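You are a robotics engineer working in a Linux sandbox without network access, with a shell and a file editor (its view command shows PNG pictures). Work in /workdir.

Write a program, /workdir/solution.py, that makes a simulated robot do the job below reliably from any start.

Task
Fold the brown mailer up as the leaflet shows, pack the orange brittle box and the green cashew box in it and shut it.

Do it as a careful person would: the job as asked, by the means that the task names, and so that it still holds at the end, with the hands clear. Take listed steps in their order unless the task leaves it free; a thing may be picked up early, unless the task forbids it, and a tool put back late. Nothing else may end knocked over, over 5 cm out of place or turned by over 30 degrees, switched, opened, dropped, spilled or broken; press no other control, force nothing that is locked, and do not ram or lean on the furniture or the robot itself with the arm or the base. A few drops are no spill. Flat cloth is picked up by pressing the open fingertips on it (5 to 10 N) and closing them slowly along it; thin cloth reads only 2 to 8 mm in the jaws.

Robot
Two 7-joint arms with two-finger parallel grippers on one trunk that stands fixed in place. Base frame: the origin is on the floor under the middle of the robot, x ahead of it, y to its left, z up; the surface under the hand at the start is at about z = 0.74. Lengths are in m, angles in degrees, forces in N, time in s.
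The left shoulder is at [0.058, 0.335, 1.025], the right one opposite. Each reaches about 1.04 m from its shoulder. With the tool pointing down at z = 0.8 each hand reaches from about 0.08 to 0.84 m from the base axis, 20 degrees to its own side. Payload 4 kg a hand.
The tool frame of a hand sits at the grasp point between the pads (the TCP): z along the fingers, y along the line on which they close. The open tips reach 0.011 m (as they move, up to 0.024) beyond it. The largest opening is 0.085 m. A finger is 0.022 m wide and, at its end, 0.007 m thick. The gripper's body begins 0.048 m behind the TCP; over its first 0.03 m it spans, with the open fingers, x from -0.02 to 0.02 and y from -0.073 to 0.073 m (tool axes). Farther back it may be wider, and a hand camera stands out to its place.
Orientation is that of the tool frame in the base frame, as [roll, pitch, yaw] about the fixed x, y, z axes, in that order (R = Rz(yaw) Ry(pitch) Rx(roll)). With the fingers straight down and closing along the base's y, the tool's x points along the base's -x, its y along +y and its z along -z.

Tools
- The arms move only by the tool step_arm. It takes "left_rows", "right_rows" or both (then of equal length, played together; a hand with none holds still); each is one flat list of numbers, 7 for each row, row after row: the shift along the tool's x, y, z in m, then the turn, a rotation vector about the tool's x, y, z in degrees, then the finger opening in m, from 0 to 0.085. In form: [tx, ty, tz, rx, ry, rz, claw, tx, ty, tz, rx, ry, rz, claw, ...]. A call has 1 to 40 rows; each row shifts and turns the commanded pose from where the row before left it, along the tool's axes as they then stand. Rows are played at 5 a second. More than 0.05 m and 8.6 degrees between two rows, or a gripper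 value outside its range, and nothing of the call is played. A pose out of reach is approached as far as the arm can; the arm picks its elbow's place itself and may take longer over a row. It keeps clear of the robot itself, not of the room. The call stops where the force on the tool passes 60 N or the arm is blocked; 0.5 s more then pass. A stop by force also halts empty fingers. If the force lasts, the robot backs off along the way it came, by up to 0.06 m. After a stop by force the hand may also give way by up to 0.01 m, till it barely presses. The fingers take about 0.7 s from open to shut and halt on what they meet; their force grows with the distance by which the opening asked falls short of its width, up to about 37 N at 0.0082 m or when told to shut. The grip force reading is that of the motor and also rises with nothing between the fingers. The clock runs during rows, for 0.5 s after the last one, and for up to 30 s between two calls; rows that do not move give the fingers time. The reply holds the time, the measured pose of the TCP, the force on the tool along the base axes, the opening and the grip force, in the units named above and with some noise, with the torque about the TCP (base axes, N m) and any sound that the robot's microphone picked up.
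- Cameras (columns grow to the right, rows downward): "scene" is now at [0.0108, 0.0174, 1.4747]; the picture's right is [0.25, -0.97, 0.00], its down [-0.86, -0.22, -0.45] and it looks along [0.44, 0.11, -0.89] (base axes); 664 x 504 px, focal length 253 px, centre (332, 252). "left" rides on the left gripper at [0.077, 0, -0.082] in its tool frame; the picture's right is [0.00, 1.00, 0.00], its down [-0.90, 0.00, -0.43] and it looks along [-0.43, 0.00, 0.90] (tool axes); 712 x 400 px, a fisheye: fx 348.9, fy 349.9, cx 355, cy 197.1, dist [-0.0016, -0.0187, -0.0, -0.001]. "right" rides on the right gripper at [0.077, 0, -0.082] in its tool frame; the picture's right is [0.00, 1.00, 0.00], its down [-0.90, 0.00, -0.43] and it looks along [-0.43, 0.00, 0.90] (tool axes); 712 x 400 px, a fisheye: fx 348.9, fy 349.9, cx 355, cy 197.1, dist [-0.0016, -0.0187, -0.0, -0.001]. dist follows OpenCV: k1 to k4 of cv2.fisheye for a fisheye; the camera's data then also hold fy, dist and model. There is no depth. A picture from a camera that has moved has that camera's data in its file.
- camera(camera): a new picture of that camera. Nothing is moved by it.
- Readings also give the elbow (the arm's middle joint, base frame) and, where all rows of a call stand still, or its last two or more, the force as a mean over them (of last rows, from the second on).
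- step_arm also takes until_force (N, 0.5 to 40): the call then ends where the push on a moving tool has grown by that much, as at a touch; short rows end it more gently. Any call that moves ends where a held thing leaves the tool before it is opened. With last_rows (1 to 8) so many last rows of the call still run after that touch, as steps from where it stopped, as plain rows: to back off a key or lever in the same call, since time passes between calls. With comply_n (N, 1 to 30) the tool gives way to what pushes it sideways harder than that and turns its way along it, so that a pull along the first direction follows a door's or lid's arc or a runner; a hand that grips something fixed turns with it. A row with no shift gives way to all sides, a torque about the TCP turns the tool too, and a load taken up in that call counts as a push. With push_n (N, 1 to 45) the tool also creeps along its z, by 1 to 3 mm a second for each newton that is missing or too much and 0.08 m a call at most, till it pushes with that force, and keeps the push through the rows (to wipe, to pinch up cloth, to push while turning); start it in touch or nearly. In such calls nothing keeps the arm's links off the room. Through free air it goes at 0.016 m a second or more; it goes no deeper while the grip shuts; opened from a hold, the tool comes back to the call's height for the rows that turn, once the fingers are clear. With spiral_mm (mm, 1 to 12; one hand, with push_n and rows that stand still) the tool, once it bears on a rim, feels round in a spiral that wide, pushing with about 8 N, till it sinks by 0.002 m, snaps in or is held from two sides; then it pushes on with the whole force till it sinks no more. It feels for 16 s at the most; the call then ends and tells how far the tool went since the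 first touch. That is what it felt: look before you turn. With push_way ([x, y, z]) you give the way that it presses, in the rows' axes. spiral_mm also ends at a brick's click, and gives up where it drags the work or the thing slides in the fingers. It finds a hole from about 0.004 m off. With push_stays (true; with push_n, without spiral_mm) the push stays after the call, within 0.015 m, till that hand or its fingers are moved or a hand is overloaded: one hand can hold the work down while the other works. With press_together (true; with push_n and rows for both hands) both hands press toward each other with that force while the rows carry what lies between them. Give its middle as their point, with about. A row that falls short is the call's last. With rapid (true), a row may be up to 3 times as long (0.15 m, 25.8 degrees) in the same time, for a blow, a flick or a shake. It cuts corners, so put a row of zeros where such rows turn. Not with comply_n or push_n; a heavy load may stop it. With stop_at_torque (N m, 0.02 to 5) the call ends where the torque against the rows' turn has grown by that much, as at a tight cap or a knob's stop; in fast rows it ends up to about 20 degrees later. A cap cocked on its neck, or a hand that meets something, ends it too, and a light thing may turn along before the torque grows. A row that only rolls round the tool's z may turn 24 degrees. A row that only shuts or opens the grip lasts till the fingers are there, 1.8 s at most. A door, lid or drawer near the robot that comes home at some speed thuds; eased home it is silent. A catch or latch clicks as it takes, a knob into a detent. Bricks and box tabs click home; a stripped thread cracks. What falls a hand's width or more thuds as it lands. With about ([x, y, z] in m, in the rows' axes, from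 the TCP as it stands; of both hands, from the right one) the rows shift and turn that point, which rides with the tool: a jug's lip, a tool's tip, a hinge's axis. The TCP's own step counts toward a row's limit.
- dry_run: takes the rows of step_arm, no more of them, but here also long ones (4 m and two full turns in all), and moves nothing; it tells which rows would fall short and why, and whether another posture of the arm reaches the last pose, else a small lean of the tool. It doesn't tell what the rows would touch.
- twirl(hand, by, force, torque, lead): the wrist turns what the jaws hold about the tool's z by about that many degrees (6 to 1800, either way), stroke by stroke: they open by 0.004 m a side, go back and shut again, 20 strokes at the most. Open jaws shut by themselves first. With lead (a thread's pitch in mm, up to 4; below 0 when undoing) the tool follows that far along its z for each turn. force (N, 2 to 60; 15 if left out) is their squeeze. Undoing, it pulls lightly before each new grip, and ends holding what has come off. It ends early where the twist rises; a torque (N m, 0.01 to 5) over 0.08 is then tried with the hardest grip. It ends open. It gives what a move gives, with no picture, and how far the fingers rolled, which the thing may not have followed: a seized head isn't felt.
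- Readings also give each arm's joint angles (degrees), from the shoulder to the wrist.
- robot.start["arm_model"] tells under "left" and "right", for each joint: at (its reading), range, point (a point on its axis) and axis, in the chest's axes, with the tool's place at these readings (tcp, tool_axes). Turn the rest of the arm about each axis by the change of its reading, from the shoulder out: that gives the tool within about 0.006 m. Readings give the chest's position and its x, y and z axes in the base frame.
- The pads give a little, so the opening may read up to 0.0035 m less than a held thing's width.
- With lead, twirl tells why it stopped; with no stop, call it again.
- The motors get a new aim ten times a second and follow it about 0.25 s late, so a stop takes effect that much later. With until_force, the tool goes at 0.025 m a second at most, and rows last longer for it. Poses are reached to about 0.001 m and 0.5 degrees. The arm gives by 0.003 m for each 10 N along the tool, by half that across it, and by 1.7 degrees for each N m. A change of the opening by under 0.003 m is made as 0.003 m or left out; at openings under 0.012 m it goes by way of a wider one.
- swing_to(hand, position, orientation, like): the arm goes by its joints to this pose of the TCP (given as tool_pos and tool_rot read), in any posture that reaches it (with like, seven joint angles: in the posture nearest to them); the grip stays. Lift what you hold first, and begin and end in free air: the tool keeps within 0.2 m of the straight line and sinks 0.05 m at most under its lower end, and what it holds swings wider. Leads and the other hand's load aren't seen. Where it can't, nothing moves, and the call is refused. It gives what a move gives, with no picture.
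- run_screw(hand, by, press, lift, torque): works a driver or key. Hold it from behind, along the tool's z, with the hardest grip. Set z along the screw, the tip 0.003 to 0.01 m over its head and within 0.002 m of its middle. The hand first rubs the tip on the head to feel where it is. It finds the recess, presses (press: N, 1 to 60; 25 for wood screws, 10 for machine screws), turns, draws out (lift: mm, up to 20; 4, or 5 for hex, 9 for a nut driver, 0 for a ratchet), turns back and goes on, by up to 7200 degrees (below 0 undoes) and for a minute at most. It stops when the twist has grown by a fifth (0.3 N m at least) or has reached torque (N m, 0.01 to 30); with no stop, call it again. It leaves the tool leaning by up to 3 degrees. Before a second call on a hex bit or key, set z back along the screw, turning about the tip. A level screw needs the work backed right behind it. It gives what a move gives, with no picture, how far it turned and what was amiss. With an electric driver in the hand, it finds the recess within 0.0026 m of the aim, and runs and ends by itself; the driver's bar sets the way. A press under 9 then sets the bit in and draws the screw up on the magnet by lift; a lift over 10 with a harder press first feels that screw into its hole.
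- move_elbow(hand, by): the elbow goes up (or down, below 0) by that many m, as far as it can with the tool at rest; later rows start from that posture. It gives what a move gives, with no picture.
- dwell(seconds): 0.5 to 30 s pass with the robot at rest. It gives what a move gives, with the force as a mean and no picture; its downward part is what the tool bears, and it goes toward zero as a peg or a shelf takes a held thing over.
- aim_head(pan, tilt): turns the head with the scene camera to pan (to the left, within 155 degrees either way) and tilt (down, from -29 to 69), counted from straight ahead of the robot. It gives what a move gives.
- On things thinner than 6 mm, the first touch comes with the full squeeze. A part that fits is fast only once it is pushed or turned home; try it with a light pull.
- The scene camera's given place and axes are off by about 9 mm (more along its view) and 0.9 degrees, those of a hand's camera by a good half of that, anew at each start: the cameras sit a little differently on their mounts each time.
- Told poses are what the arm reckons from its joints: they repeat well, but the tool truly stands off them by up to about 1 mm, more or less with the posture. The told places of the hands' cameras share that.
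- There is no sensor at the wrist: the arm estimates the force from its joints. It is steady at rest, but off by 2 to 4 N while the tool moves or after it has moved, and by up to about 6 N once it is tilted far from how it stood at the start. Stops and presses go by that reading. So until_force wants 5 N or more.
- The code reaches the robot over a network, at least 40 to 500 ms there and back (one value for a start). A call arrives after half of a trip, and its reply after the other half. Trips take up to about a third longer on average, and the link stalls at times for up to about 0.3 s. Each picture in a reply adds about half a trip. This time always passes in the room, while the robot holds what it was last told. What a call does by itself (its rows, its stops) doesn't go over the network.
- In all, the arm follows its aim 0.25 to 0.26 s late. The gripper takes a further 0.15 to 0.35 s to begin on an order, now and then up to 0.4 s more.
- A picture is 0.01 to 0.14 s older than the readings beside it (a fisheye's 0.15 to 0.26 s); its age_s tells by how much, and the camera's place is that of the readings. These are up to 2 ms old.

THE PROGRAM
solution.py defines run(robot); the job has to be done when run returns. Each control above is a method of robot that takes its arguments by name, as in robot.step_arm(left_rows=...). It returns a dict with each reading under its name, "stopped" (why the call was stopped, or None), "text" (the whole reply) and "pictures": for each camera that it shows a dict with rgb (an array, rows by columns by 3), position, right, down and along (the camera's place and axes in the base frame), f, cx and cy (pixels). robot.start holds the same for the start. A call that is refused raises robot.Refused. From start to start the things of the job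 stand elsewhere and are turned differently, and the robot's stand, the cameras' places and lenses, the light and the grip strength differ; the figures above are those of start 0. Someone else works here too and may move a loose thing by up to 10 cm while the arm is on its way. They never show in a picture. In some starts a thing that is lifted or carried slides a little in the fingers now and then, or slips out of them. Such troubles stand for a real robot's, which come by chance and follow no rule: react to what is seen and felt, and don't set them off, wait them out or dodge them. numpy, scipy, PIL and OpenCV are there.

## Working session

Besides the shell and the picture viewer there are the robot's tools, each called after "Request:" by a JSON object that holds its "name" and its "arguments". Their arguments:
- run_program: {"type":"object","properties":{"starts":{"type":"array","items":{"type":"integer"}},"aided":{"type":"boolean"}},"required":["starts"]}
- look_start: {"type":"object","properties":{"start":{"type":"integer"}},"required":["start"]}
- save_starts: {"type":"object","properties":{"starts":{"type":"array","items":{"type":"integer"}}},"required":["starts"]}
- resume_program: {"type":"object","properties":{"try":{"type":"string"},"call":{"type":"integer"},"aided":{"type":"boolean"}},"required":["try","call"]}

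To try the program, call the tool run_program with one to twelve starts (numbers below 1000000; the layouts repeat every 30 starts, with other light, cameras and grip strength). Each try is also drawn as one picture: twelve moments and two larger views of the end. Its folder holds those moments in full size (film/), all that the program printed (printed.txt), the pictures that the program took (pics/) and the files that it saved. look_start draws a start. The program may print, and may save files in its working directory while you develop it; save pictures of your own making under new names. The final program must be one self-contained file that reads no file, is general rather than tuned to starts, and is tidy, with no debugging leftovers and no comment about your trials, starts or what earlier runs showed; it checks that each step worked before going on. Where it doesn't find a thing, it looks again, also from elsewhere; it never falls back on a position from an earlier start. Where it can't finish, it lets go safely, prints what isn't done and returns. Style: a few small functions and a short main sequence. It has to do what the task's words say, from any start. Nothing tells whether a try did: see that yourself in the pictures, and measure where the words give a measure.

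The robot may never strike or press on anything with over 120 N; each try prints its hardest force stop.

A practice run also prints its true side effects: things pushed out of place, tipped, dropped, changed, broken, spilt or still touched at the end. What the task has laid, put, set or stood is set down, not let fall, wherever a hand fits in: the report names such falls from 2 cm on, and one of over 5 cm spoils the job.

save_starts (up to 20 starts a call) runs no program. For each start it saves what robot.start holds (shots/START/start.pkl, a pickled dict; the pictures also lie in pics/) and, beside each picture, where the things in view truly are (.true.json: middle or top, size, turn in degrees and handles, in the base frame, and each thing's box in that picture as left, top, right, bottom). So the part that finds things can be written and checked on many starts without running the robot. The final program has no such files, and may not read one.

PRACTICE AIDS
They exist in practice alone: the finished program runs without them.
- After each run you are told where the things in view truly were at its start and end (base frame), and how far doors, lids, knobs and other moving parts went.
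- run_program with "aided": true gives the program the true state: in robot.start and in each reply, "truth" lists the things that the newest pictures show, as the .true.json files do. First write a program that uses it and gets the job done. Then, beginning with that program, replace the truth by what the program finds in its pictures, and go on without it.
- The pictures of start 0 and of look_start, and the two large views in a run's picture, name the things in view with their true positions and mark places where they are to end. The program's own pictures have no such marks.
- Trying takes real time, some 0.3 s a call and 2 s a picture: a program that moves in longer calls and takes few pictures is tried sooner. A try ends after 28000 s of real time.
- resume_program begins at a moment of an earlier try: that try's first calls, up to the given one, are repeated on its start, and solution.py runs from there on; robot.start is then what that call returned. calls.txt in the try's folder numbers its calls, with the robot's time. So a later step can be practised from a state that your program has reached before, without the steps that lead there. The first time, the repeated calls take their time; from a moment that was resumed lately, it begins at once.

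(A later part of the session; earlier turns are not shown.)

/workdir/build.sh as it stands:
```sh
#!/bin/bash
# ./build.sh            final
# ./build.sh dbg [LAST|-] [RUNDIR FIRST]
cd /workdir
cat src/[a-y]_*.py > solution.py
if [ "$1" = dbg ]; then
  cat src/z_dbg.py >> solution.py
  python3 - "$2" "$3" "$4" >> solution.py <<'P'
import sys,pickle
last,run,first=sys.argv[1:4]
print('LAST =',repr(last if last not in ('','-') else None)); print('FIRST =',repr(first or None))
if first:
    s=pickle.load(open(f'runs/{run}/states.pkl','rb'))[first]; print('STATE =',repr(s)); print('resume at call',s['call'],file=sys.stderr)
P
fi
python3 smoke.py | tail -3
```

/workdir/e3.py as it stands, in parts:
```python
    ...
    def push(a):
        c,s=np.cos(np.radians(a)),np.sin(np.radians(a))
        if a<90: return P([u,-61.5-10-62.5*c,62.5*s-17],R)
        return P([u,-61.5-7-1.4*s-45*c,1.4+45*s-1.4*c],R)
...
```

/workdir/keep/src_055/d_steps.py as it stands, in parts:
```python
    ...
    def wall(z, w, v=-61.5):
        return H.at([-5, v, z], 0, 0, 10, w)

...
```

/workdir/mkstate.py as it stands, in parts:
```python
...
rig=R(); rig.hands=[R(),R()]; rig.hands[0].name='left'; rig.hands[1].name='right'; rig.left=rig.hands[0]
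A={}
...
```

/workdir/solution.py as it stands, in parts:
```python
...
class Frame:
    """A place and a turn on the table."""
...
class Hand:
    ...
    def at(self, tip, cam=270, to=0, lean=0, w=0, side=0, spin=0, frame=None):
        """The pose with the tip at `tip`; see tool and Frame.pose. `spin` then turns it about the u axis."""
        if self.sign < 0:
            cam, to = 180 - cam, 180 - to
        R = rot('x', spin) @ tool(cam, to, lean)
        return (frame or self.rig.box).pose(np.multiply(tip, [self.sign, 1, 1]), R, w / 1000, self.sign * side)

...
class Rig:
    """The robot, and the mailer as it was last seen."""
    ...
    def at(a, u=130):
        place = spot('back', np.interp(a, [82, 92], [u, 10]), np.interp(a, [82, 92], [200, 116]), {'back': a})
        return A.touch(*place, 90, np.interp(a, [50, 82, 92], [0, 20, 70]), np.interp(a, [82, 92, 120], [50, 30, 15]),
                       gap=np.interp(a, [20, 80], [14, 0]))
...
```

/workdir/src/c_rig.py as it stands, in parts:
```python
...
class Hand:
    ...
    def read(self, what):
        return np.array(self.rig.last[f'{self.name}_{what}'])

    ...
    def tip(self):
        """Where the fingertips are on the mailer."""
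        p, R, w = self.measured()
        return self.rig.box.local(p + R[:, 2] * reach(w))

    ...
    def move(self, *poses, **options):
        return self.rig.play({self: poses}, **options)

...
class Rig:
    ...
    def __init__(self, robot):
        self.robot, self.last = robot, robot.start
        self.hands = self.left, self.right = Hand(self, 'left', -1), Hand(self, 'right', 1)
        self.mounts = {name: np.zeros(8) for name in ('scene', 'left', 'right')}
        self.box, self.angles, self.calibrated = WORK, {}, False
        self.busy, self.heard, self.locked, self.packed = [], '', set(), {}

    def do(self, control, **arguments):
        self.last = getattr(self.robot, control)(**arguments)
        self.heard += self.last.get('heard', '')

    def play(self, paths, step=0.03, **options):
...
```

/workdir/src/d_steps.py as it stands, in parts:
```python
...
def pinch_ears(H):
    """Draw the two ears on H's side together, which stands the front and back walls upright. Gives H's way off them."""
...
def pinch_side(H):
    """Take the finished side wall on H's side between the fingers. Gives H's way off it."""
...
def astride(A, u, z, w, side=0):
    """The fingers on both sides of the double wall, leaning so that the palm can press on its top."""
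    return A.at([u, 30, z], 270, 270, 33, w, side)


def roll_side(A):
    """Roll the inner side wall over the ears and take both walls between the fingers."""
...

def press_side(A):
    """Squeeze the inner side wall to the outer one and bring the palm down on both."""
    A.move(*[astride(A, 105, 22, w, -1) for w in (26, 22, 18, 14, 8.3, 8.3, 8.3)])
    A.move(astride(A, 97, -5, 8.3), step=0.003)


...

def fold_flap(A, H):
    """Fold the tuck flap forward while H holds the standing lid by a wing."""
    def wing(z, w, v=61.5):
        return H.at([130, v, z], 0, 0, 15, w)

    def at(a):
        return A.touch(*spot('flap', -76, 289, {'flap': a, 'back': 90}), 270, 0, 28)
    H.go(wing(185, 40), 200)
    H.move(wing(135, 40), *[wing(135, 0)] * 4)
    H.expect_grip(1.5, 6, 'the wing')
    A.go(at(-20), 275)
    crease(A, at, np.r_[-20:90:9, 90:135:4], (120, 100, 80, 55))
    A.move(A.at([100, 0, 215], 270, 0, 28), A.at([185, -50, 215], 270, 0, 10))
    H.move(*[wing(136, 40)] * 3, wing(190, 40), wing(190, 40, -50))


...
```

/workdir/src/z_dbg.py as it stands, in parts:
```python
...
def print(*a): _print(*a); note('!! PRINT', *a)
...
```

```bash
cd /workdir && for r in runs/066_* runs/065_* runs/062_*; do grep -E "^[0-9]+ press " $r/log.txt | sed -E 's/ STOP[^<|]*/ STOP /; s/\| M[^ ]* y[^ ]*//' | cut -c1-130; echo; done | head -120
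```

```text
145 press L-98,-1,58 w53 f-2,-3,13 R102,30,21 w10 f-3,-2,-2 e7  ri=124 rt=55
146 press L-98,-2,57 w53 f-2,-3,12 R102,31,13 w9 f9,-6,39 e7  ri=113 rt=67
147 press L-98,-2,57 w53 f-2,-3,12 R100,30,9 w14 f6,-8,36 <heard: click, click> e7  ri=86 rt=94
186 press L-101,29,24 w10 f2,0,5 R101,0,42 w10 f-1,-2,6 e2  li=110 lo=90 lt=69
187 press L-101,29,11 w10 f1,-0,2 R101,0,42 w10 f-1,-1,-1 STOP <heard: click, click> e1  B=89 li=96 lt=84
188 press L-100,30,10 w10 f-12,-7,29 R101,0,42 w10 f2,-1,-0 e1  li=90 lt=90
189 press L-98,30,9 w14 f-12,-6,32 R101,0,42 w10 f3,-2,-0 e2  li=86 lt=94

145 press L-98,-2,57 w56 f0,-2,11 R100,29,22 w10 f-4,0,-0 e7  ri=112
146 press L-97,-2,57 w55 f2,-1,10 R100,29,12 w10 f7,-6,42 e7  ri=109 rt=71
147 press L-97,-2,57 w55 f1,-2,10 R99,29,10 w14 f7,-5,39 <heard: click, click> e7  ri=86 rt=94
187 press L-97,30,25 w18 f6,-0,5 R99,1,44 w10 f-2,-0,8 e2  li=90 lt=79
188 press L-97,33,13 w16 f-6,-7,30 R100,2,44 w10 f-1,-0,7 e1  li=102 lt=72
189 press L-97,32,12 w16 f-7,-7,33 R100,2,44 w10 f-1,-0,8 e2 
190 press L-97,32,12 w14 f-7,-4,30 R100,1,43 w10 f-1,-2,10 e2  li=104
191 press L-97,32,10 w14 f-8,-6,30 R100,1,43 w10 f1,-0,6 <heard: click, click> e1  li=88 lo=90 lt=93

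145 press L-98,1,58 w54 f0,-1,12 R100,30,24 w10 f-4,-2,2 e7  ri=110 rt=69
146 press L-98,1,59 w52 f0,-2,2 R100,30,15 w9 f0,-1,1 STOP 
147 press L-96,-0,59 w55 f3,-3,14 R100,30,12 w9 f8,-8,39 e6  lfe=92
148 press L-97,-0,59 w54 f1,-2,15 R98,30,9 w14 f7,-7,40 <heard: click, click> e6  ri=86 rt=94
188 press L-97,30,26 w18 f5,-0,4 R99,1,43 w10 f-3,-2,7 e2  li=91 lt=78
189 press L-98,31,13 w15 f-8,-4,32 R99,1,43 w10 f-2,-2,7 e1  li=104 lt=71
190 press L-97,31,11 w15 f-8,-5,30 R100,1,43 w10 f-2,-1,6 e2  lo=90
191 press L-98,31,11 w14 f-6,-2,32 R100,1,42 w10 f-2,-3,8 e2 
192 press L-97,31,10 w15 f-7,-4,28 R100,1,42 w10 f-2,-2,7 <heard: click, click> e2  lfe=90 li=88 lt=93

146 press L-99,0,53 w56 f0,-2,6 R100,29,22 w10 f-3,-1,-1 e6  ri=115
147 press L-99,0,53 w56 f1,-1,5 R100,31,12 w10 f9,-4,39 e6  ri=110 rt=70
148 press L-99,-0,53 w56 f1,-1,5 R98,30,9 w14 f6,-6,39 <heard: click, click> e6  rbe=90 ri=86 rt=94
187 press L-100,29,20 w12 f2,1,1 R100,1,43 w10 f-0,-0,6 e2  li=124 lt=52
188 press L-100,31,12 w10 f-2,-1,5 R100,2,43 w10 f1,-1,0 STOP <heard: click, click> e1  li=98 lt=82
189 press L-100,32,11 w10 f-11,-5,32 R100,0,43 w10 f2,2,5 e2 
190 press L-97,31,10 w15 f-10,-4,32 R101,0,43 w10 f2,1,5 e2  li=89 lt=91

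145 press L-100,1,59 w53 f-1,-2,12 R100,29,23 w11 f-1,0,1 e7  ri=126 rt=50
146 press L-100,1,59 w53 f-1,-1,11 R101,31,13 w10 f10,-6,42 e7  ri=113 rt=67
147 press L-99,0,59 w53 f-1,-2,11 R98,29,9 w14 f9,-6,39 <heard: click, click> e7  ri=86 rt=94
186 press L-101,30,24 w10 f-1,-1,7 R99,-0,44 w10 f1,-1,10 e2  li=109 lt=71
187 press L-101,31,12 w10 f-13,-6,36 R100,-0,43 w10 f1,0,9 <heard: click, click> e1  li=97 lt=84
188 press L-98,30,9 w14 f-11,-6,34 R100,-0,43 w10 f1,0,9 e2  li=86 lt=94

145 press L-99,1,59 w53 f-1,-2,12 R99,30,23 w12 f-1,3,-0 e7  ri=125 rt=51
146 press L-99,1,59 w53 f-1,-1,11 R100,30,12 w9 f9,-5,42 e7  ri=111 rt=69
147 press L-99,1,59 w53 f-1,-2,11 R98,29,9 w14 f10,-4,38 <heard: click, click> e7  ri=86 rt=94
187 press L-100,30,21 w11 f3,-0,-1 R100,1,44 w10 f0,-0,8 e2  li=125 lt=52
188 press L-100,31,11 w10 f-10,-8,30 R100,1,44 w10 f0,1,7 <heard: click, click> e1  li=98 lt=82
189 press L-97,31,10 w14 f-8,-9,30 R100,1,43 w10 f1,1,7 e2  li=90 lt=90

145 press L-98,1,59 w52 f-1,0,12 R100,31,22 w10 f-1,-1,-1 e7  ri=111 rt=69
146 press L-98,1,59 w51 f-0,1,11 R100,33,13 w9 f8,-6,40 e7 
147 press L-98,0,59 w51 f-1,1,12 R99,32,10 w14 f8,-6,39 <heard: click, click> e7  ri=86 rt=94
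187 press L-99,31,26 w16 f1,3,6 R99,0,44 w10 f-0,-0,7 e2  li=96 lt=76
188 press L-99,33,12 w14 f-6,-3,31 R99,0,44 w10 f1,0,8 e1  li=105 lt=70
189 press L-98,32,11 w15 f-7,-1,31 R100,0,43 w10 f1,1,6 e2 
190 press L-99,32,11 w13 f-8,-0,31 R100,-0,43 w10 f1,-0,7 e2 
191 press L-98,32,9 w14 f-10,-2,28 R100,-0,43 w10 f1,1,5 <heard: click, click> e2  li=86 lt=94

145 press L-98,1,59 w53 f-0,-1,11 R100,29,21 w9 f-4,0,2 e7  lbe=90 ri=111
146 press L-97,0,59 w53 f0,-1,10 R100,30,12 w10 f6,-5,42 e7 
147 press L-97,0,59 w53 f-0,-1,10 R98,30,9 w14 f5,-6,43 <heard: click, click> e7  ri=86 rt=94
187 press L-100,29,21 w10 f2,-1,2 R100,1,44 w10 f-0,-0,10 e2  li=123 lt=55
188 press L-101,31,11 w10 f-0,-2,5 R100,2,44 w10 f-1,2,1 STOP <heard: click, click> e1  li=97 lt=83
189 press L-99,31,10 w10 f-6,-4,30 R100,1,44 w10 f0,4,6 e1  li=94 lt=86
190 press L-97,31,10 w14 f-8,-5,32 R100,1,44 w10 f0,4,7 e1  li=89 lt=91

139 press L-98,1,59 w53 f2,-1,12 R100,30,21 w11 f-6,-2,0 e6  ri=125 rt=52
140 press L-97,1,59 w53 f3,-1,11 R101,31,12 w9 f8,-7,45 e6  ri=111 rt=68
141 press L-98,1,59 w53 f3,-1,12 R99,30,10 w14 f5,-8,43 <heard: click, click> e6  ri=86 rt=94
181 press L-100,29,22 w11 f5,-0,1 R99,1,44 w10 f-1,0,9 e2  li=125 lt=52
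182 press L-101,30,11 w9 f-8,-9,30 R99,1,44 w10 f-0,1,7 <heard: click, click> e1  li=99 lt=81
183 press L-98,30,10 w14 f-8,-7,31 R99,1,44 w10 f0,2,7 e2  li=89 lt=91

139 press L-98,-1,58 w53 f-2,-2,12 R101,32,24 w11 f1,-0,2 e7  ri=124 rt=53
140 press L-98,-1,58 w53 f-1,-2,12 R101,32,13 w9 f12,-6,44 e7  ri=112 rt=68
141 press L-98,-1,58 w53 f-1,-3,12 R99,31,10 w14 f10,-7,44 <heard: click, click> e7  ri=86 rt=94
181 press L-100,31,22 w11 f1,1,1 R99,0,42 w10 f0,-1,8 e2  li=125 lt=52
182 press L-101,30,14 w9 f-2,0,2 R99,0,42 w10 f1,-1,2 STOP  li=122 lt=58
183 press L-100,30,13 w10 f-3,-1,3 R100,-0,42 w10 f0,-2,2 STOP  li=111 lt=69
184 press L-99,31,10 w10 f-3,-1,3 R101,0,42 w10 f1,-1,2 STOP <heard: click, click> e2  li=88 lt=93
185 press L-99,31,11 w10 f-3,-2,2 R101,1,42 w10 f3,-0,1 STOP 
186 press L-98,32,10 w10 f-12,-6,28 R101,1,42 w10 f4,-1,4 e2 
187 press L-97,32,10 w14 f-14,-6,32 R101,1,42 w10 f4,-0,3 e2 

175 press L-97,0,59 w54 f-2,-3,16 R101,31,22 w10 f3,-1,-0 e7  ri=116
176 press L-97,0,59 w54 f-1,-2,16 R101,31,12 w9 f15,-6,44 e7  ri=111 rt=69
177 press L-97,0,59 w54 f-1,-2,16 R99,31,10 w14 f13,-5,42 <heard: click, click> e7  ri=86 rt=94
217 press L-100,30,22 w10 f5,-0,1 R99,1,43 w10 f1,0,9 e2  li=124 lt=54
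218 press L-100,30,11 w10 f-1,-2,4 R99,1,43 w10 f2,0,2 STOP <heard: click, click> e2  li=95 lt=86
219 press L-100,30,11 w10 f-1,-1,4 R100,1,43 w10 f2,0,2 STOP 
220 press L-99,31,11 w10 f-8,-7,30 R100,1,43 w10 f2,-0,9 e1 
221 press L-97,30,10 w14 f-12,-6,32 R100,1,43 w10 f2,-0,9 e2  lfe=90 li=89 lt=92

145 press L-99,1,58 w55 f1,-0,10 R100,28,21 w10 f-1,-1,-0 e7  ri=111
146 press L-99,-0,58 w55 f1,0,9 R100,30,13 w10 f10,-6,41 e7 
147 press L-99,-0,58 w55 f1,-0,8 R98,29,10 w14 f9,-6,41 <heard: click, click> e7  ri=86 rt=94
187 press L-97,29,24 w18 f7,4,2 R100,0,44 w10 f1,-1,9 e2  li=91 lt=78
188 press L-100,31,11 w10 f-9,-4,31 R100,0,44 w10 f2,0,8 <heard: click, click> e1  lbe=90 li=94 lt=86
189 press L-97,30,9 w14 f-10,-4,31 R100,0,44 w10 f2,0,8 e2  li=86 lt=94

145 press L-97,1,58 w54 f-1,-5,9 R101,30,22 w10 f-1,-1,-0 e6  ri=115
146 press L-97,0,58 w54 f-0,-4,8 R101,30,12 w9 f9,-8,40 e6  ri=110 rt=70
147 press L-97,-1,58 w54 f-1,-4,9 R99,30,9 w14 f9,-8,40 <heard: click, click> e6  ri=86 rt=94
187 press L-99,31,26 w14 f-3,-3,4 R99,0,44 w10 f2,-0,5 e2  li=102 lt=72
188 press L-100,31,12 w10 f-13,-3,28 R100,0,44 w10 f4,-1,5 e1  li=110
189 press L-97,31,11 w14 f-12,-8,30 R100,0,44 w10 f5,-1,5 e2  lbe=91
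190 press L-99,31,11 w10 f-12,-5,29 R100,0,44 w10 f5,-1,5 e2 
191 press L-98,31,9 w14 f-13,-7,24 R100,0,44 w10 f3,-1,5 <heard: click, click> e2  li=87 lt=93

139 press L-99,-0,58 w55 f-0,-4,11 R101,30,22 w11 f-1,-2,-2 e7  ri=110
140 press L-99,-1,58 w55 f0,-3,10 R101,30,11 w10 f11,-6,39 e7 
141 press L-99,-1,57 w55 f-0,-4,10 R99,30,9 w14 f7,-5,38 <heard: click, click> e7  ri=86 rt=94
181 press L-97,29,25 w20 f2,-1,7 R98,1,43 w10 f-1,-0,6 e2  li=85 lt=83
182 press L-96,32,13 w19 f-8,-4,32 R99,1,43 w10 f-1,-1,5 e1  li=96 lt=74
183 press L-96,32,12 w19 f-9,-5,36 R99,1,43 w10 f-0,-0,5 e1 
184 press L-96,32,12 w19 f-10,-6,33 R99,1,43 w10 f-0,-1,4 e1 
185 press L-97,31,11 w15 f-9,-3,33 R100,0,43 w10 f2,-0,5 e2  li=105 lt=71
186 press L-97,31,11 w13 f-10,-4,32 R100,-0,43 w10 f2,-0,5 e2 
187 press L-97,32,10 w15 f-11,-3,32 R100,0,42 w10 f2,-0,4 <heard: click, click> e2  li=88 lt=93
```

```bash
cd /workdir && python3 - <<'P'
import re
p='src/c_rig.py'; s=open(p).read()
s=s.replace("""        self.busy, self.heard, self.locked, self.packed = [], '', set(), {}

    def do(self, control, **arguments):
        self.last = getattr(self.robot, control)(**arguments)
        self.heard += self.last.get('heard', '')
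""","""        self.busy, self.side, self.locked, self.packed = [], None, set(), {}

    def do(self, control, **arguments):
        \"\"\"Use a control. A click tells that the tabs of the side wall in work have locked.\"\"\"
        self.last = getattr(self.robot, control)(**arguments)
        if self.side and 'click' in self.last.get('heard', ''):
            self.locked.add(self.side)
""")
open(p,'w').write(s)
p='src/d_steps.py'; s=open(p).read()
a=s.index('def press_side(A):'); b=s.index('def fold_flap(A, H):')
s=s[:a]+'''def bear_down(A, *places, **options):
    """Work on the double wall through places as astride takes them; a stop by force only ends this push."""
    with suppress(Trouble):
        A.move(*[astride(A, *place) for place in places], **options)


def press_side(A):
    """Squeeze the inner side wall to the outer one and bring the palm down on both."""
    bear_down(A, *[(105, 22, w, -1) for w in (26, 22, 18, 14, 8.3, 8.3, 8.3)])
    bear_down(A, (97, -5, 8.3), step=0.003)


def seat_side(A, *squeezes):
    """Keep pressing, and ease and renew the squeeze till the wall's tabs click into their slots."""
    for squeeze in squeezes:
        z = max(A.tip()[2] - 19, -7)  # fingers that stick high on the wall would shoot down as they ease
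        bear_down(A, *[(97, z, 14)] * 5)
        if A in A.rig.locked:
            return
        bear_down(A, *[(97, -6, squeeze)] * 5)


def fold_side(A, H):
    """Fold the double wall on A's side; H steadies the other side by its ears or, once that is done, by its wall."""
    way_off = pinch_ears(H) if A.name == 'right' else pinch_side(H)
    A.rig.side = A
    roll_side(A)
    press_side(A)
    seat_side(A, 6)
    H.move(*way_off)
    for tries_left in (3, 2, 1, 0):
        if A not in A.rig.locked:
            seat_side(A, 6, 3, 0, 14)
        # Front and back walls that lean in jam the inner wall; they spring back when the hand eases off.
        bear_down(A, (99, 10, 14), (100, 22, 20), (100, 27, 32), (100, 27, 32))
        if A in A.rig.locked or not tries_left:
            break
        press_side(A)
    A.move(*[astride(A, *p) for p in [(97, 27, 40), (82, 33, 70), (82, 33, 70), (82, 95, 70)]])


'''+s[b:]
open(p,'w').write(s)
P
grep -n "heard" src/*.py; grep -n "def local" -A4 src/a_model.py; grep -n "^import\|^from" src/a_model.py; cat smoke.py | head -40; grep -n "camera" runs/087_start190/calls.txt | head -24 | tr '\n' ';'
```

```text
src/c_rig.py:107:        if self.side and 'click' in self.last.get('heard', ''):
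55:    def local(self, point):
56-        return (point - self.o) @ self.R * 1000
57-
58-    def turn_to(self, other):
59-        return (other.yaw - self.yaw + 180) % 360 - 180
5:import re
6:from collections import namedtuple
7:from contextlib import suppress
8:from functools import partial
10:import cv2
11:import numpy as np
12:from scipy import ndimage
13:from scipy.optimize import least_squares
14:from scipy.spatial.transform import Rotation as Rot
"""Run solution.py against a fake robot that shows the pictures of a saved start."""
import os,sys,pickle,runpy,numpy as np
from scipy.spatial.transform import Rotation as Rot
st=pickle.load(open('/workdir/shots/2/start.pkl','rb'))
os.makedirs('/tmp/sm',exist_ok=True); os.chdir('/tmp/sm')
G=runpy.run_path('/workdir/solution.py')['run'].__globals__
class Fake:
    class Refused(Exception): pass
    def __init__(s):
        s.pose={h:(np.array(st[h+'_tool_pos']),Rot.from_euler('xyz',st[h+'_tool_rot'],degrees=True).as_matrix(),0.0) for h in ('left','right')}; s.start=s.reply(); s.n=0
    def reply(s):
        r={'stopped':None,'text':'','heard':'click','pictures':st['pictures']}
        for h,(p,R,w) in s.pose.items(): r.update({h+'_tool_pos':p,h+'_tool_rot':Rot.from_matrix(R).as_euler('xyz',degrees=True),h+'_width':w,h+'_elbow':[0,0,0],h+'_force':[0,0,0],h+'_joint angles':[0]*7})
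        return r
    def step_arm(s,left_rows=None,right_rows=None,**k):
        s.n+=1
        for h,x in (('left',left_rows),('right',right_rows)):
            for x in np.reshape(x or [],(-1,7)):
                p,R,_=s.pose[h]; assert np.linalg.norm(x[:3])<=0.05 and np.linalg.norm(x[3:6])<=8.6
                s.pose[h]=p+R@x[:3],R@Rot.from_rotvec(x[3:6],degrees=True).as_matrix(),x[6]
        return s.reply()
    def __getattr__(s,n): return lambda **k: s.reply()
class Everything:
    pass
G['Hand'].holds=lambda *a:True
real=G['find_mailer']; count=[0]
def find_mailer(rig,views,guesses):
    count[0]+=1
    if count[0]<2: return real(rig,views,guesses)
    import inspect
    f=[x.frame.f_locals['place'] for x in inspect.stack(0) if x.function=='bring']
    return 1,(f[0] if f else rig.box),guesses[0]
G['find_mailer']=find_mailer
cal=G['calibrate']
def calibrate(rig): cal(rig); rig.calibrated=True
G['calibrate']=calibrate
pk=G['pack']; G['pack']=lambda r,c: (pk(r,c),r.packed.update({c:-40}))
r=Fake(); G['run'](r); print('smoke ok',r.n)
6:6 9.7 s camera;7:7 9.9 s camera;8:8 10.2 s camera;12:12 20.2 s camera;13:13 20.4 s camera;14:14 20.7 s camera;18:18 28.6 s camera;19:19 28.8 s camera;20:20 29.1 s camera;22:22 31.6 s camera;23:23 31.9 s camera;24:24 32.2 s camera;26:26 38.3 s camera;27:27 38.6 s camera;29:29 45.5 s camera;30:30 45.8 s camera;31:31 46.0 s camera;44:44 83.5 s camera;45:45 83.7 s camera;46:46 84.0 s camera;56:56 128.1 s camera;57:57 128.3 s camera;58:58 128.6 s camera;71:71 155.9 s camera;
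```

```bash
cd /workdir && grep -h click runs/*/log.txt | awk '{print $2}' | sort | uniq -c; python3 - <<'P'
p='src/d_steps.py'; s=open(p).read()
s=s.replace("""    A.rig.side = A
    roll_side(A)
""","""    roll_side(A)
    A.rig.side = A
""")
open(p,'w').write(s)
P
./build.sh && python3 mkstate.py 087_start190 'left side wall' 175 22 23 24 26 27 && ./build.sh dbg 'orange box' 087_start190 'left side wall'
```

```text
      1 85.7
      1 L-100,30,12
      1 L-101,-1,55
      1 L-99,-3,57
     53 press
      6 roll_side
      2 seat_side
      1 st
The mailer is folded, packed and shut.
smoke ok 196
0.9807497812294429 [ 0.44666889 -0.23205641  0.74      ] -91.44310618212252 {'scene': array([ 4.98586498, -7.77358476,  8.86649591, -0.17042582,  0.13942114,
       -0.227516  , -0.10546579,  0.06518216]), 'left': array([ 2.51051766,  3.20541141, -5.54661503,  0.05313713,  0.20666447,
       -0.06925102, -0.05070941,  0.78561181]), 'right': array([ 1.15961659,  0.51147179, -3.61000516,  0.15254911,  0.31743292,
       -0.40037497,  0.15624199, -0.85081551])}
0.9676063210712342 [ 0.4375633  -0.22370858  0.74      ] -90.19739860546403 {'back': 89, 'right back ear': 88, 'front': 89, 'right front ear': 88, 'left back ear': 89, 'left front ear': 88, 'right outer': 88, 'right inner': 89, 'right top': 91, 'left outer': 20, 'left inner': 21}
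smoke ok 17resume at call 175
```

```bash
cd /workdir && grep -E "roll_side.*click" runs/*/log.txt | cut -c1-200
```

```text
runs/054_start2/log.txt:147 roll_side L-98,-0,59 w53 f0,-1,14 R98,29,10 w14 f4,-5,37 <heard: click, click> | M0,-1 y0.5 ri=86 rt=94
runs/054_start2/log.txt:194 roll_side L-101,32,12 w10 f1,1,5 R99,1,45 w10 f-1,1,0 STOP stopped in row 10 (left hand): the held thing left the tool; the commanded pose is now the measured one <heard: c
runs/057_start18/log.txt:142 roll_side L-97,-1,58 w55 f0,-3,9 R99,29,9 w14 f8,-7,41 <heard: click, click> | M1,2 y0.1 ri=86 rt=94
runs/057_start18/log.txt:179 roll_side L-97,30,9 w14 f-11,-5,28 R101,-0,42 w10 f1,0,4 <heard: click, click> | M1,1 y-0.7 li=87 lt=93
runs/057_start24/log.txt:158 roll_side L-97,-2,58 w54 f2,0,15 R100,29,9 w14 f7,-7,39 <heard: click, click> | M1,3 y0.4 ri=86 rt=94
runs/057_start24/log.txt:196 roll_side L-97,30,10 w14 f-8,-3,33 R100,-1,43 w10 f0,0,6 <heard: click, click> | M0,1 y-0.2 li=88 lt=92
```

Request:
{"name": "resume_program", "arguments": {"try": "087_start190", "call": 175, "aided": true}}

```text
start 190: the program ran to its end; ended at 450 s after 22 calls; force stops 1, the hardest at 60 N; side effects: none; picture: runs/091_start190/film.png
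truly, at the start (base frame, m): brown mailer middle [0.36, -0.123, 0.741], turned -82.0 degrees; orange brittle box middle [0.321, 0.172, 0.749], turned -175.0 degrees; brown mailer inside top [0.364, -0.122, 0.743], turned -82.0 degrees; green cashew box middle [0.379, 0.268, 0.75], turned 132.0 degrees; leaflet middle [0.628, 0.253, 0.873], turned -100.0 degrees; brown mailer lid middle [0.543, -0.097, 0.741], turned to -0.0 degrees (shut 90.0, open 0.0); brown mailer right lid wing middle [0.56, -0.211, 0.741], turned to 0.0 degrees (shut 90.0, open 0.0); brown mailer back wall middle [0.453, -0.109, 0.741], turned to -0.0 degrees (shut 90.0, open 0.0); brown mailer right back ear middle [0.469, -0.236, 0.741], turned to 0.0 degrees (shut 90.0, open 0.0); brown mailer tuck flap middle [0.63, -0.084, 0.741], turned to -0.0 degrees (shut 90.0, open 0.0); brown mailer left lid wing middle [0.528, 0.018, 0.741], turned to -0.0 degrees (shut 90.0, open 0.0); brown mailer right outer wall middle [0.379, -0.256, 0.741], turned to 0.0 degrees (shut 90.0, open 0.0); brown mailer left back ear middle [0.433, 0.016, 0.741], turned to 0.0 degrees (shut 90.0, open 0.0); brown mailer right wall top middle [0.384, -0.291, 0.742], turned to 0.0 degrees (shut 90.0, open 0.0); brown mailer right inner wall middle [0.389, -0.325, 0.742], turned to 0.0 degrees (shut 90.0, open 0.0); brown mailer left inner wall middle [0.332, 0.08, 0.741], turned to 0.0 degrees (shut 90.0, open 0.0)
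truly, at the end (base frame, m): brown mailer middle [0.438, -0.223, 0.741], turned -91.0 degrees; orange brittle box middle [0.321, 0.172, 0.749], turned -175.0 degrees; brown mailer inside top [0.442, -0.223, 0.743], turned -91.0 degrees; green cashew box middle [0.379, 0.268, 0.75], turned 132.0 degrees; brown mailer right lid wing middle [0.501, -0.339, 0.865], turned to 1.0 degrees (shut 90.0, open 0.0); brown mailer left lid wing middle [0.504, -0.108, 0.865], turned to -1.3 degrees (shut 90.0, open 0.0); brown mailer left wall top middle [0.439, -0.122, 0.804], turned to 93.5 degrees (shut 90.0, open 0.0); brown mailer right wall top middle [0.437, -0.323, 0.804], turned to 91.7 degrees (shut 90.0, open 0.0); brown mailer left outer wall middle [0.439, -0.119, 0.773], turned to 89.6 degrees (shut 90.0, open 0.0); brown mailer right outer wall middle [0.437, -0.326, 0.773], turned to 89.6 degrees (shut 90.0, open 0.0); brown mailer left inner wall middle [0.439, -0.126, 0.773], turned to 85.8 degrees (shut 90.0, open 0.0); brown mailer right inner wall middle [0.437, -0.319, 0.773], turned to 87.6 degrees (shut 90.0, open 0.0); brown mailer left back ear middle [0.474, -0.123, 0.772], turned to 89.5 degrees (shut 90.0, open 0.0); brown mailer right back ear middle [0.472, -0.323, 0.772], turned to 89.5 degrees (shut 90.0, open 0.0); brown mailer lid middle [0.503, -0.223, 0.864], turned to -1.0 degrees (shut 90.0, open 0.0); brown mailer tuck flap middle [0.505, -0.223, 0.952], turned to -0.0 degrees (shut 90.0, open 0.0)
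truly, parts that move: brown mailer lid turns from 90 (shut) to 0 (open) degrees: -0 at the start, -6.3 to 0.5 on the way, -1 at the end; brown mailer right lid wing turns from 90 (shut) to 0 (open) degrees: 0 at the start, 0 to 1.3 on the way, 1 at the end; brown mailer back wall turns from 90 (shut) to 0 (open) degrees: -0 at the start, -0 to 139.3 on the way, 89.2 at the end; brown mailer right back ear turns from 90 (shut) to 0 (open) degrees: 0 at the start, -8.4 to 147 on the way, 89.5 at the end; brown mailer tuck flap turns from 90 (shut) to 0 (open) degrees: -0 at the start, -0 to -0 on the way, -0 at the end; brown mailer left lid wing turns from 90 (shut) to 0 (open) degrees: -0 at the start, -1.4 to 0.1 on the way, -1.3 at the end; brown mailer right outer wall turns from 90 (shut) to 0 (open) degrees: 0 at the start, -4 to 90.6 on the way, 89.6 at the end; brown mailer left back ear turns from 90 (shut) to 0 (open) degrees: 0 at the start, -7 to 147.6 on the way, 89.5 at the end
```

```bash
cd /workdir && cut -c1-220 runs/091_start190/log.txt | tail -18
```

```text
181 raise_elbow.move_elbow L-234,-8,132 f-0,2,-0 R100,0,44 w10 f-0,-0,9 e29 | M0,0 y0.1
182 lean_in L-255,0,129 f-0,2,1 R100,0,44 w10 f1,-0,9 e35 | M0,0 y0.1
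183 raise_elbow.move_elbow L-255,0,129 f-1,2,0 R100,0,44 w10 f0,-0,9 e35 | M0,0 y0.1
184 roll_side L-255,-0,7 f-2,1,1 R100,0,44 w10 f-0,-0,9 ELB0.37 | M0,0 y0.0
185 roll_side L-126,0,112 w76 f-1,1,-0 R100,0,44 w10 f-0,-0,8 e15 | M0,0 y0.0 li=25 lo=87 lt=10
186 roll_side L-104,0,35 w76 f-0,1,2 R100,0,44 w10 f-0,-0,8 e11 | M0,0 y0.0 li=41 lt=93
187 roll_side L-90,30,27 w32 f-1,1,2 R100,1,44 w10 f-0,0,8 e2 | M0,1 y-0.1 li=55 lt=98
188 bear_down L-101,30,23 w9 f0,0,5 R100,1,44 w10 f-1,1,8 e2 | M-1,1 y-0.2 li=110 lo=90 lt=70
189 bear_down L-100,32,12 w10 f-11,-5,34 R100,1,44 w10 f-1,2,7 <heard: click, click> e1 | M-1,1 y-0.1 lbe=90 li=95 lt=85
190 bear_down L-98,31,9 w14 f-10,-5,34 R100,1,44 w10 f-1,1,7 e2 | M0,1 y-0.0 li=86 lt=94
191 fold_side L-97,31,9 w14 f-10,-5,34 R101,-0,84 w35 f0,-0,0 e2 | M0,1 y-0.4
192 bear_down L-100,30,25 w32 f-0,-0,-1 R100,-0,84 w35 f0,-0,0 e2 | M-1,0 y-0.5
193 fold_side L-82,30,93 w71 f-0,-0,1 R100,-0,84 w35 f0,0,0 e5 | M-1,0 y-0.5
194 park L-183,-28,138 f-0,2,1 R187,-27,139 f0,1,-1 e23 | M-1,0 y-0.5
    fit brown [195, 196, 197] share 0.99 err -1,-0 y-0.1 B=89/89 rbe=88/90 F=89/90 rfe=88/90 lbe=87/90 lfe=85/90 ro=88/90 ri=89/88 rt=91/92 lo=89/90 li=89/86 lt=91/94 0.4s
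    fit brown [195, 196, 197] share 0.99 err -1,0 y-0.1 B=89/89 rbe=88/90 F=89/90 rfe=88/90 lbe=87/90 lfe=85/90 ro=89/90 ri=89/88 rt=91/92 lo=88/90 li=59/86 lt=56/94 0.4s
    fit brown [195, 196, 197] share 0.74 err -1,0 y-0.2 B=89/89 rbe=88/90 F=89/90 rfe=88/90 lbe=88/90 lfe=88/90 ro=88/90 ri=89/88 rt=91/92 lo=21/90 li=21/86 lt=0/94 0.4s
END {'li': 86, 'rw': 1, 'lw': -1, 'rt': 92, 'lt': 94, 'ro': 90, 'lfe': 90, 'rfe': 90, 'ri': 88, 'lo': 90, 'rbe': 90, 'lbe': 90, 'LID': -1, 'B': 89, 'F': 90, 'T': 0}
```

```bash
cd /workdir && ./build.sh >/dev/null && cat >> solution.py <<'P'


def run(robot):
    rig = Rig(robot); A, H = rig.hands
    rig.box = Frame(0.4376, -0.2237, -90.2)
    A.aim = astride(A, 97, -5, 8.3); H.aim = H.at([100, 0, 41], w=6)
    rig.locked = {H, A}; rig.side = A
    def say(n): print(n, A.tip().round(), A.read('force'), A.read('width'), rig.last['stopped'], rig.last.get('heard'))
    say('start')
    seat_side(A, 6); say('seat')
    H.move(*[H.at([100, 0, 46], w=35)] * 3, H.at([100, 0, 85], w=35)); say('off')
    bear_down(A, (99, 10, 14), (100, 22, 20), (100, 27, 32), (100, 27, 32)); say('ease')
    A.move(*[astride(A, *p) for p in [(97, 27, 40), (82, 33, 70), (82, 33, 70), (82, 95, 70)]]); say('out')
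P
```

```text
(no output)
```

Request:
{"name": "resume_program", "arguments": {"try": "087_start190", "call": 191, "aided": true}}

```text
start 190: the program ran to its end; ended at 453 s after 4 calls; force stops 0; side effects: none; picture: runs/092_start190/film.png
truly, at the start (base frame, m): brown mailer middle [0.36, -0.123, 0.741], turned -82.0 degrees; orange brittle box middle [0.321, 0.172, 0.749], turned -175.0 degrees; brown mailer inside top [0.364, -0.122, 0.743], turned -82.0 degrees; green cashew box middle [0.379, 0.268, 0.75], turned 132.0 degrees; leaflet middle [0.628, 0.253, 0.873], turned -100.0 degrees; brown mailer lid middle [0.543, -0.097, 0.741], turned to -0.0 degrees (shut 90.0, open 0.0); brown mailer right lid wing middle [0.56, -0.211, 0.741], turned to 0.0 degrees (shut 90.0, open 0.0); brown mailer back wall middle [0.453, -0.109, 0.741], turned to -0.0 degrees (shut 90.0, open 0.0); brown mailer right back ear middle [0.469, -0.236, 0.741], turned to 0.0 degrees (shut 90.0, open 0.0); brown mailer tuck flap middle [0.63, -0.084, 0.741], turned to -0.0 degrees (shut 90.0, open 0.0); brown mailer left lid wing middle [0.528, 0.018, 0.741], turned to -0.0 degrees (shut 90.0, open 0.0); brown mailer right outer wall middle [0.379, -0.256, 0.741], turned to 0.0 degrees (shut 90.0, open 0.0); brown mailer left back ear middle [0.433, 0.016, 0.741], turned to 0.0 degrees (shut 90.0, open 0.0); brown mailer right wall top middle [0.384, -0.291, 0.742], turned to 0.0 degrees (shut 90.0, open 0.0); brown mailer right inner wall middle [0.389, -0.325, 0.742], turned to 0.0 degrees (shut 90.0, open 0.0); brown mailer left inner wall middle [0.332, 0.08, 0.741], turned to 0.0 degrees (shut 90.0, open 0.0)
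truly, at the end (base frame, m): brown mailer middle [0.44, -0.225, 0.741], turned -91.0 degrees; orange brittle box middle [0.321, 0.172, 0.749], turned -175.0 degrees; brown mailer inside top [0.444, -0.225, 0.743], turned -91.0 degrees; green cashew box middle [0.379, 0.268, 0.75], turned 132.0 degrees; brown mailer right wall top middle [0.439, -0.325, 0.804], turned to 91.4 degrees (shut 90.0, open 0.0); brown mailer left wall top middle [0.441, -0.124, 0.804], turned to 93.9 degrees (shut 90.0, open 0.0); brown mailer left lid wing middle [0.506, -0.11, 0.865], turned to -1.3 degrees (shut 90.0, open 0.0); brown mailer right lid wing middle [0.502, -0.341, 0.865], turned to 1.0 degrees (shut 90.0, open 0.0); brown mailer right inner wall middle [0.439, -0.321, 0.773], turned to 88.0 degrees (shut 90.0, open 0.0); brown mailer right outer wall middle [0.439, -0.328, 0.773], turned to 89.6 degrees (shut 90.0, open 0.0); brown mailer left inner wall middle [0.441, -0.128, 0.773], turned to 85.4 degrees (shut 90.0, open 0.0); brown mailer left outer wall middle [0.441, -0.121, 0.773], turned to 89.6 degrees (shut 90.0, open 0.0); brown mailer left back ear middle [0.476, -0.125, 0.772], turned to 89.5 degrees (shut 90.0, open 0.0); brown mailer left front ear middle [0.407, -0.124, 0.772], turned to 89.5 degrees (shut 90.0, open 0.0); brown mailer lid middle [0.504, -0.225, 0.864], turned to -1.0 degrees (shut 90.0, open 0.0); brown mailer back wall middle [0.502, -0.225, 0.773], turned to 89.3 degrees (shut 90.0, open 0.0)
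truly, parts that move: brown mailer lid turns from 90 (shut) to 0 (open) degrees: -0 at the start, -1 to -0 on the way, -1 at the end; brown mailer right lid wing turns from 90 (shut) to 0 (open) degrees: 0 at the start, 0 to 1 on the way, 1 at the end; brown mailer back wall turns from 90 (shut) to 0 (open) degrees: -0 at the start, -0 to 89.3 on the way, 89.3 at the end; brown mailer right back ear turns from 90 (shut) to 0 (open) degrees: 0 at the start, 0 to 0 on the way, 0 at the end; brown mailer tuck flap turns from 90 (shut) to 0 (open) degrees: -0 at the start, -0 to -0 on the way, -0 at the end; brown mailer left lid wing turns from 90 (shut) to 0 (open) degrees: -0 at the start, -1.3 to -0 on the way, -1.3 at the end; brown mailer right outer wall turns from 90 (shut) to 0 (open) degrees: 0 at the start, 0 to 90.1 on the way, 89.6 at the end; brown mailer left back ear turns from 90 (shut) to 0 (open) degrees: 0 at the start, 0 to 90 on the way, 89.5 at the end
start [-100.   31.   22.] [-12.4  18.   48. ] 0.0095 None click, click
seat [-95.  28.  11.] [-4.2  3.4 17.1] 0.0148 None None
off [-95.  28.  10.] [-4.2  3.2 17. ] 0.0148 None None
ease [-99.  30.  26.] [-1.3  0.3  1. ] 0.0323 None None
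out [-81.  30.  95.] [1.4 0.5 0.5] 0.0703 None None
```

```bash
cd /workdir && ./build.sh && grep -c -i -E "debug|log.txt|pickle|open\(" solution.py; cp solution.py keep/solution_final_c.py; rm -rf keep/src_093; cp -r src keep/src_093
```

```text
The mailer is folded, packed and shut.
smoke ok 196
0
```

Request:
{"name": "run_program", "arguments": {"starts": [220,233,216,232,238,227,211,214,215,219,222,225]}}

```text
start 220: the program ran to its end; ended at 718 s after 304 calls; force stops 1, the hardest at 60 N; side effects: none; picture: runs/093_start220/film.png
truly, at the start (base frame, m): brown mailer middle [0.36, -0.123, 0.741], turned -82.0 degrees; orange brittle box middle [0.321, 0.172, 0.749], turned -175.0 degrees; brown mailer inside top [0.364, -0.122, 0.743], turned -82.0 degrees; green cashew box middle [0.379, 0.268, 0.75], turned 132.0 degrees; leaflet middle [0.628, 0.253, 0.873], turned -100.0 degrees; brown mailer right back ear middle [0.469, -0.236, 0.741], turned to 0.0 degrees (shut 90.0, open 0.0); brown mailer right outer wall middle [0.379, -0.256, 0.741], turned to 0.0 degrees (shut 90.0, open 0.0); brown mailer back wall middle [0.453, -0.11, 0.741], turned to -0.0 degrees (shut 90.0, open 0.0); brown mailer right wall top middle [0.384, -0.291, 0.742], turned to 0.0 degrees (shut 90.0, open 0.0); brown mailer left inner wall middle [0.332, 0.079, 0.741], turned to 0.0 degrees (shut 90.0, open 0.0); brown mailer left lid wing middle [0.528, 0.018, 0.741], turned to -0.0 degrees (shut 90.0, open 0.0); brown mailer right inner wall middle [0.389, -0.325, 0.742], turned to 0.0 degrees (shut 90.0, open 0.0); brown mailer left back ear middle [0.433, 0.016, 0.741], turned to 0.0 degrees (shut 90.0, open 0.0); brown mailer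 right lid wing middle [0.56, -0.211, 0.741], turned to 0.0 degrees (shut 90.0, open 0.0); brown mailer right front ear middle [0.287, -0.262, 0.742], turned to 0.0 degrees (shut 90.0, open 0.0); brown mailer lid middle [0.543, -0.097, 0.741], turned to -0.0 degrees (shut 90.0, open 0.0)
truly, at the end (base frame, m): brown mailer left wall top middle [0.441, -0.122, 0.804], turned to 93.3 degrees (shut 90.0, open 0.0); brown mailer right wall top middle [0.441, -0.322, 0.804], turned to 90.9 degrees (shut 90.0, open 0.0); brown mailer left outer wall middle [0.441, -0.118, 0.773], turned to 89.6 degrees (shut 90.0, open 0.0); brown mailer left lid wing middle [0.441, -0.131, 0.779], turned to 91.9 degrees (shut 90.0, open 0.0); brown mailer left inner wall middle [0.441, -0.125, 0.773], turned to 86.1 degrees (shut 90.0, open 0.0); brown mailer right outer wall middle [0.441, -0.325, 0.773], turned to 89.6 degrees (shut 90.0, open 0.0); brown mailer right lid wing middle [0.441, -0.313, 0.779], turned to 91.0 degrees (shut 90.0, open 0.0); brown mailer right inner wall middle [0.441, -0.318, 0.773], turned to 88.5 degrees (shut 90.0, open 0.0); brown mailer lid middle [0.441, -0.222, 0.803], turned to 90.8 degrees (shut 90.0, open 0.0); brown mailer tuck flap middle [0.382, -0.222, 0.772], turned to 88.9 degrees (shut 90.0, open 0.0); brown mailer front wall middle [0.379, -0.222, 0.773], turned to 89.3 degrees (shut 90.0, open 0.0); brown mailer back wall middle [0.502, -0.222, 0.773], turned to 91.1 degrees (shut 90.0, open 0.0); leaflet middle [0.628, 0.253, 0.873], turned -100.0 degrees
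truly, parts that move: brown mailer right back ear turns from 90 (shut) to 0 (open) degrees: 0 at the start, -3.6 to 146.4 on the way, 89.6 at the end; brown mailer right outer wall turns from 90 (shut) to 0 (open) degrees: 0 at the start, -3.7 to 90.6 on the way, 89.6 at the end; brown mailer back wall turns from 90 (shut) to 0 (open) degrees: -0 at the start, -0 to 137 on the way, 91.1 at the end; brown mailer right wall top turns from 90 (shut) to 0 (open) degrees: 0 at the start, 0 to 94.2 on the way, 90.9 at the end; brown mailer left inner wall turns from 90 (shut) to 0 (open) degrees: 0 at the start, 0 to 104.9 on the way, 86.1 at the end; brown mailer left lid wing turns from 90 (shut) to 0 (open) degrees: -0 at the start, -1.3 to 155.2 on the way, 91.9 at the end; brown mailer right inner wall turns from 90 (shut) to 0 (open) degrees: 0 at the start, 0 to 136.7 on the way, 88.5 at the end; brown mailer left back ear turns from 90 (shut) to 0 (open) degrees: 0 at the start, -3.7 to 145.9 on the way, 89.6 at the end
The mailer is folded, packed and shut.

start 233: the program ran to its end; ended at 53 s after 31 calls; force stops 1, the hardest at 60 N; side effects: none; picture: runs/093_start233/film.png
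truly, at the start (base frame, m): brown mailer middle [0.422, -0.135, 0.741], turned 162.0 degrees; orange brittle box middle [0.416, 0.128, 0.749], turned -28.0 degrees; brown mailer inside top [0.421, -0.139, 0.743], turned 162.0 degrees; green cashew box middle [0.499, 0.299, 0.75], turned -126.0 degrees; leaflet middle [0.684, 0.27, 0.873], turned -90.0 degrees; brown mailer back wall middle [0.393, -0.223, 0.741], turned to -0.0 degrees (shut 90.0, open 0.0); brown mailer front wall middle [0.451, -0.047, 0.741], turned to 0.0 degrees (shut 90.0, open 0.0); brown mailer left back ear middle [0.515, -0.262, 0.741], turned to 0.0 degrees (shut 90.0, open 0.0); brown mailer left outer wall middle [0.55, -0.177, 0.741], turned to 0.0 degrees (shut 90.0, open 0.0); brown mailer lid middle [0.365, -0.31, 0.741], turned to -0.0 degrees (shut 90.0, open 0.0); brown mailer right back ear middle [0.273, -0.182, 0.741], turned to 0.0 degrees (shut 90.0, open 0.0); brown mailer right front ear middle [0.33, -0.008, 0.741], turned to -0.0 degrees (shut 90.0, open 0.0); brown mailer right outer wall middle [0.294, -0.093, 0.741], turned to -0.0 degrees (shut 90.0, open 0.0); brown mailer left wall top middle [0.584, -0.188, 0.741], turned to 0.0 degrees (shut 90.0, open 0.0); brown mailer left lid wing middle [0.474, -0.347, 0.741], turned to 0.0 degrees (shut 90.0, open 0.0); brown mailer left front ear middle [0.572, -0.087, 0.741], turned to -0.0 degrees (shut 90.0, open 0.0)
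truly, at the end (base frame, m): brown mailer middle [0.463, -0.168, 0.742], turned -154.0 degrees; orange brittle box middle [0.416, 0.128, 0.749], turned -28.0 degrees; brown mailer inside top [0.465, -0.171, 0.743], turned -154.0 degrees; green cashew box middle [0.499, 0.299, 0.75], turned -126.0 degrees; brown mailer right lid wing middle [0.441, -0.385, 0.742], turned to 0.5 degrees (shut 90.0, open 0.0); brown mailer front wall middle [0.423, -0.084, 0.742], turned to 0.0 degrees (shut 90.0, open 0.0); brown mailer right back ear middle [0.389, -0.306, 0.742], turned to 0.3 degrees (shut 90.0, open 0.0); brown mailer left front ear middle [0.538, -0.03, 0.742], turned to 0.3 degrees (shut 90.0, open 0.0); brown mailer right front ear middle [0.308, -0.141, 0.742], turned to 0.1 degrees (shut 90.0, open 0.0); brown mailer lid middle [0.544, -0.334, 0.742], turned to 0.0 degrees (shut 90.0, open 0.0); brown mailer tuck flap middle [0.582, -0.413, 0.742], turned to 0.2 degrees (shut 90.0, open 0.0); brown mailer left outer wall middle [0.585, -0.109, 0.741], turned to -0.0 degrees (shut 90.0, open 0.0); brown mailer back wall middle [0.504, -0.252, 0.742], turned to -0.0 degrees (shut 90.0, open 0.0); brown mailer right wall top middle [0.31, -0.242, 0.742], turned to 0.7 degrees (shut 90.0, open 0.0); brown mailer right outer wall middle [0.342, -0.227, 0.741], turned to -0.0 degrees (shut 90.0, open 0.0); brown mailer right inner wall middle [0.28, -0.257, 0.742], turned to 0.0 degrees (shut 90.0, open 0.0)
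truly, parts that move: brown mailer back wall turns from 90 (shut) to 0 (open) degrees: -0 at the start, -0.1 to -0 on the way, -0 at the end; brown mailer front wall turns from 90 (shut) to 0 (open) degrees: 0 at the start, 0 to 0 on the way, 0 at the end; brown mailer left back ear turns from 90 (shut) to 0 (open) degrees: 0 at the start, 0 to 0.3 on the way, 0.3 at the end; brown mailer left outer wall turns from 90 (shut) to 0 (open) degrees: 0 at the start, 0 to 0.1 on the way, -0 at the end; brown mailer lid turns from 90 (shut) to 0 (open) degrees: -0 at the start, -0 to -0 on the way, 0 at the end; brown mailer right back ear turns from 90 (shut) to 0 (open) degrees: 0 at the start, 0 to 0.3 on the way, 0.3 at the end; brown mailer right front ear turns from 90 (shut) to 0 (open) degrees: -0 at the start, -0 to 0.1 on the way, 0.1 at the end; brown mailer right outer wall turns from 90 (shut) to 0 (open) degrees: -0 at the start, -0 to 0.1 on the way, -0 at the end
Stopped: stopped in row 3 (right hand): the force on the tool passed its limit at 60 N (the readings are from after the stop); the commanded pose is now the measured one. Not done: blank measured, back wall lifted, back wall, front wall lifted, front wall, right ears, left ears, right side lifted, right side wall, left side lifted, left side wall, orange box, green box, tuck flap, right wing, left wing, lid tucked in, lid pressed home.

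start 216: the program ran to its end; ended at 799 s after 342 calls; force stops 1, the hardest at 60 N; side effects: none; picture: runs/093_start216/film.png
truly, at the start (base frame, m): brown mailer middle [0.502, -0.119, 0.741], turned 114.0 degrees; orange brittle box middle [0.326, 0.246, 0.749], turned 53.0 degrees; brown mailer inside top [0.499, -0.121, 0.743], turned 114.0 degrees; green cashew box middle [0.496, 0.222, 0.75], turned 85.0 degrees; leaflet middle [0.684, 0.27, 0.873], turned -90.0 degrees; brown mailer back wall middle [0.417, -0.157, 0.741], turned to -0.0 degrees (shut 90.0, open 0.0); brown mailer right back ear middle [0.367, -0.04, 0.741], turned to 0.0 degrees (shut 90.0, open 0.0); brown mailer right outer wall middle [0.447, 0.004, 0.741], turned to 0.0 degrees (shut 90.0, open 0.0); brown mailer lid middle [0.334, -0.195, 0.741], turned to -0.0 degrees (shut 90.0, open 0.0); brown mailer front wall middle [0.587, -0.081, 0.741], turned to 0.0 degrees (shut 90.0, open 0.0); brown mailer right inner wall middle [0.419, 0.067, 0.741], turned to 0.0 degrees (shut 90.0, open 0.0); brown mailer left back ear middle [0.471, -0.273, 0.741], turned to 0.0 degrees (shut 90.0, open 0.0); brown mailer right wall top middle [0.433, 0.036, 0.741], turned to 0.0 degrees (shut 90.0, open 0.0); brown mailer right front ear middle [0.534, 0.034, 0.741], turned to -0.0 degrees (shut 90.0, open 0.0); brown mailer right lid wing middle [0.286, -0.09, 0.741], turned to 0.0 degrees (shut 90.0, open 0.0); brown mailer left outer wall middle [0.558, -0.243, 0.741], turned to 0.0 degrees (shut 90.0, open 0.0)
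truly, at the end (base frame, m): brown mailer left wall top middle [0.431, -0.122, 0.805], turned to 88.5 degrees (shut 90.0, open 0.0); brown mailer right wall top middle [0.426, -0.322, 0.805], turned to 80.6 degrees (shut 90.0, open 0.0); brown mailer left outer wall middle [0.431, -0.118, 0.773], turned to 89.6 degrees (shut 90.0, open 0.0); brown mailer left lid wing middle [0.431, -0.131, 0.779], turned to 91.8 degrees (shut 90.0, open 0.0); brown mailer right outer wall middle [0.426, -0.325, 0.773], turned to 89.6 degrees (shut 90.0, open 0.0); brown mailer left inner wall middle [0.431, -0.126, 0.774], turned to 90.8 degrees (shut 90.0, open 0.0); brown mailer right lid wing middle [0.426, -0.313, 0.779], turned to 91.6 degrees (shut 90.0, open 0.0); brown mailer right inner wall middle [0.426, -0.318, 0.775], turned to 98.7 degrees (shut 90.0, open 0.0); brown mailer lid middle [0.429, -0.222, 0.802], turned to 91.0 degrees (shut 90.0, open 0.0); brown mailer front wall middle [0.366, -0.22, 0.773], turned to 89.2 degrees (shut 90.0, open 0.0); brown mailer tuck flap middle [0.369, -0.22, 0.772], turned to 88.6 degrees (shut 90.0, open 0.0); brown mailer back wall middle [0.489, -0.224, 0.773], turned to 91.2 degrees (shut 90.0, open 0.0); leaflet middle [0.684, 0.27, 0.873], turned -90.0 degrees
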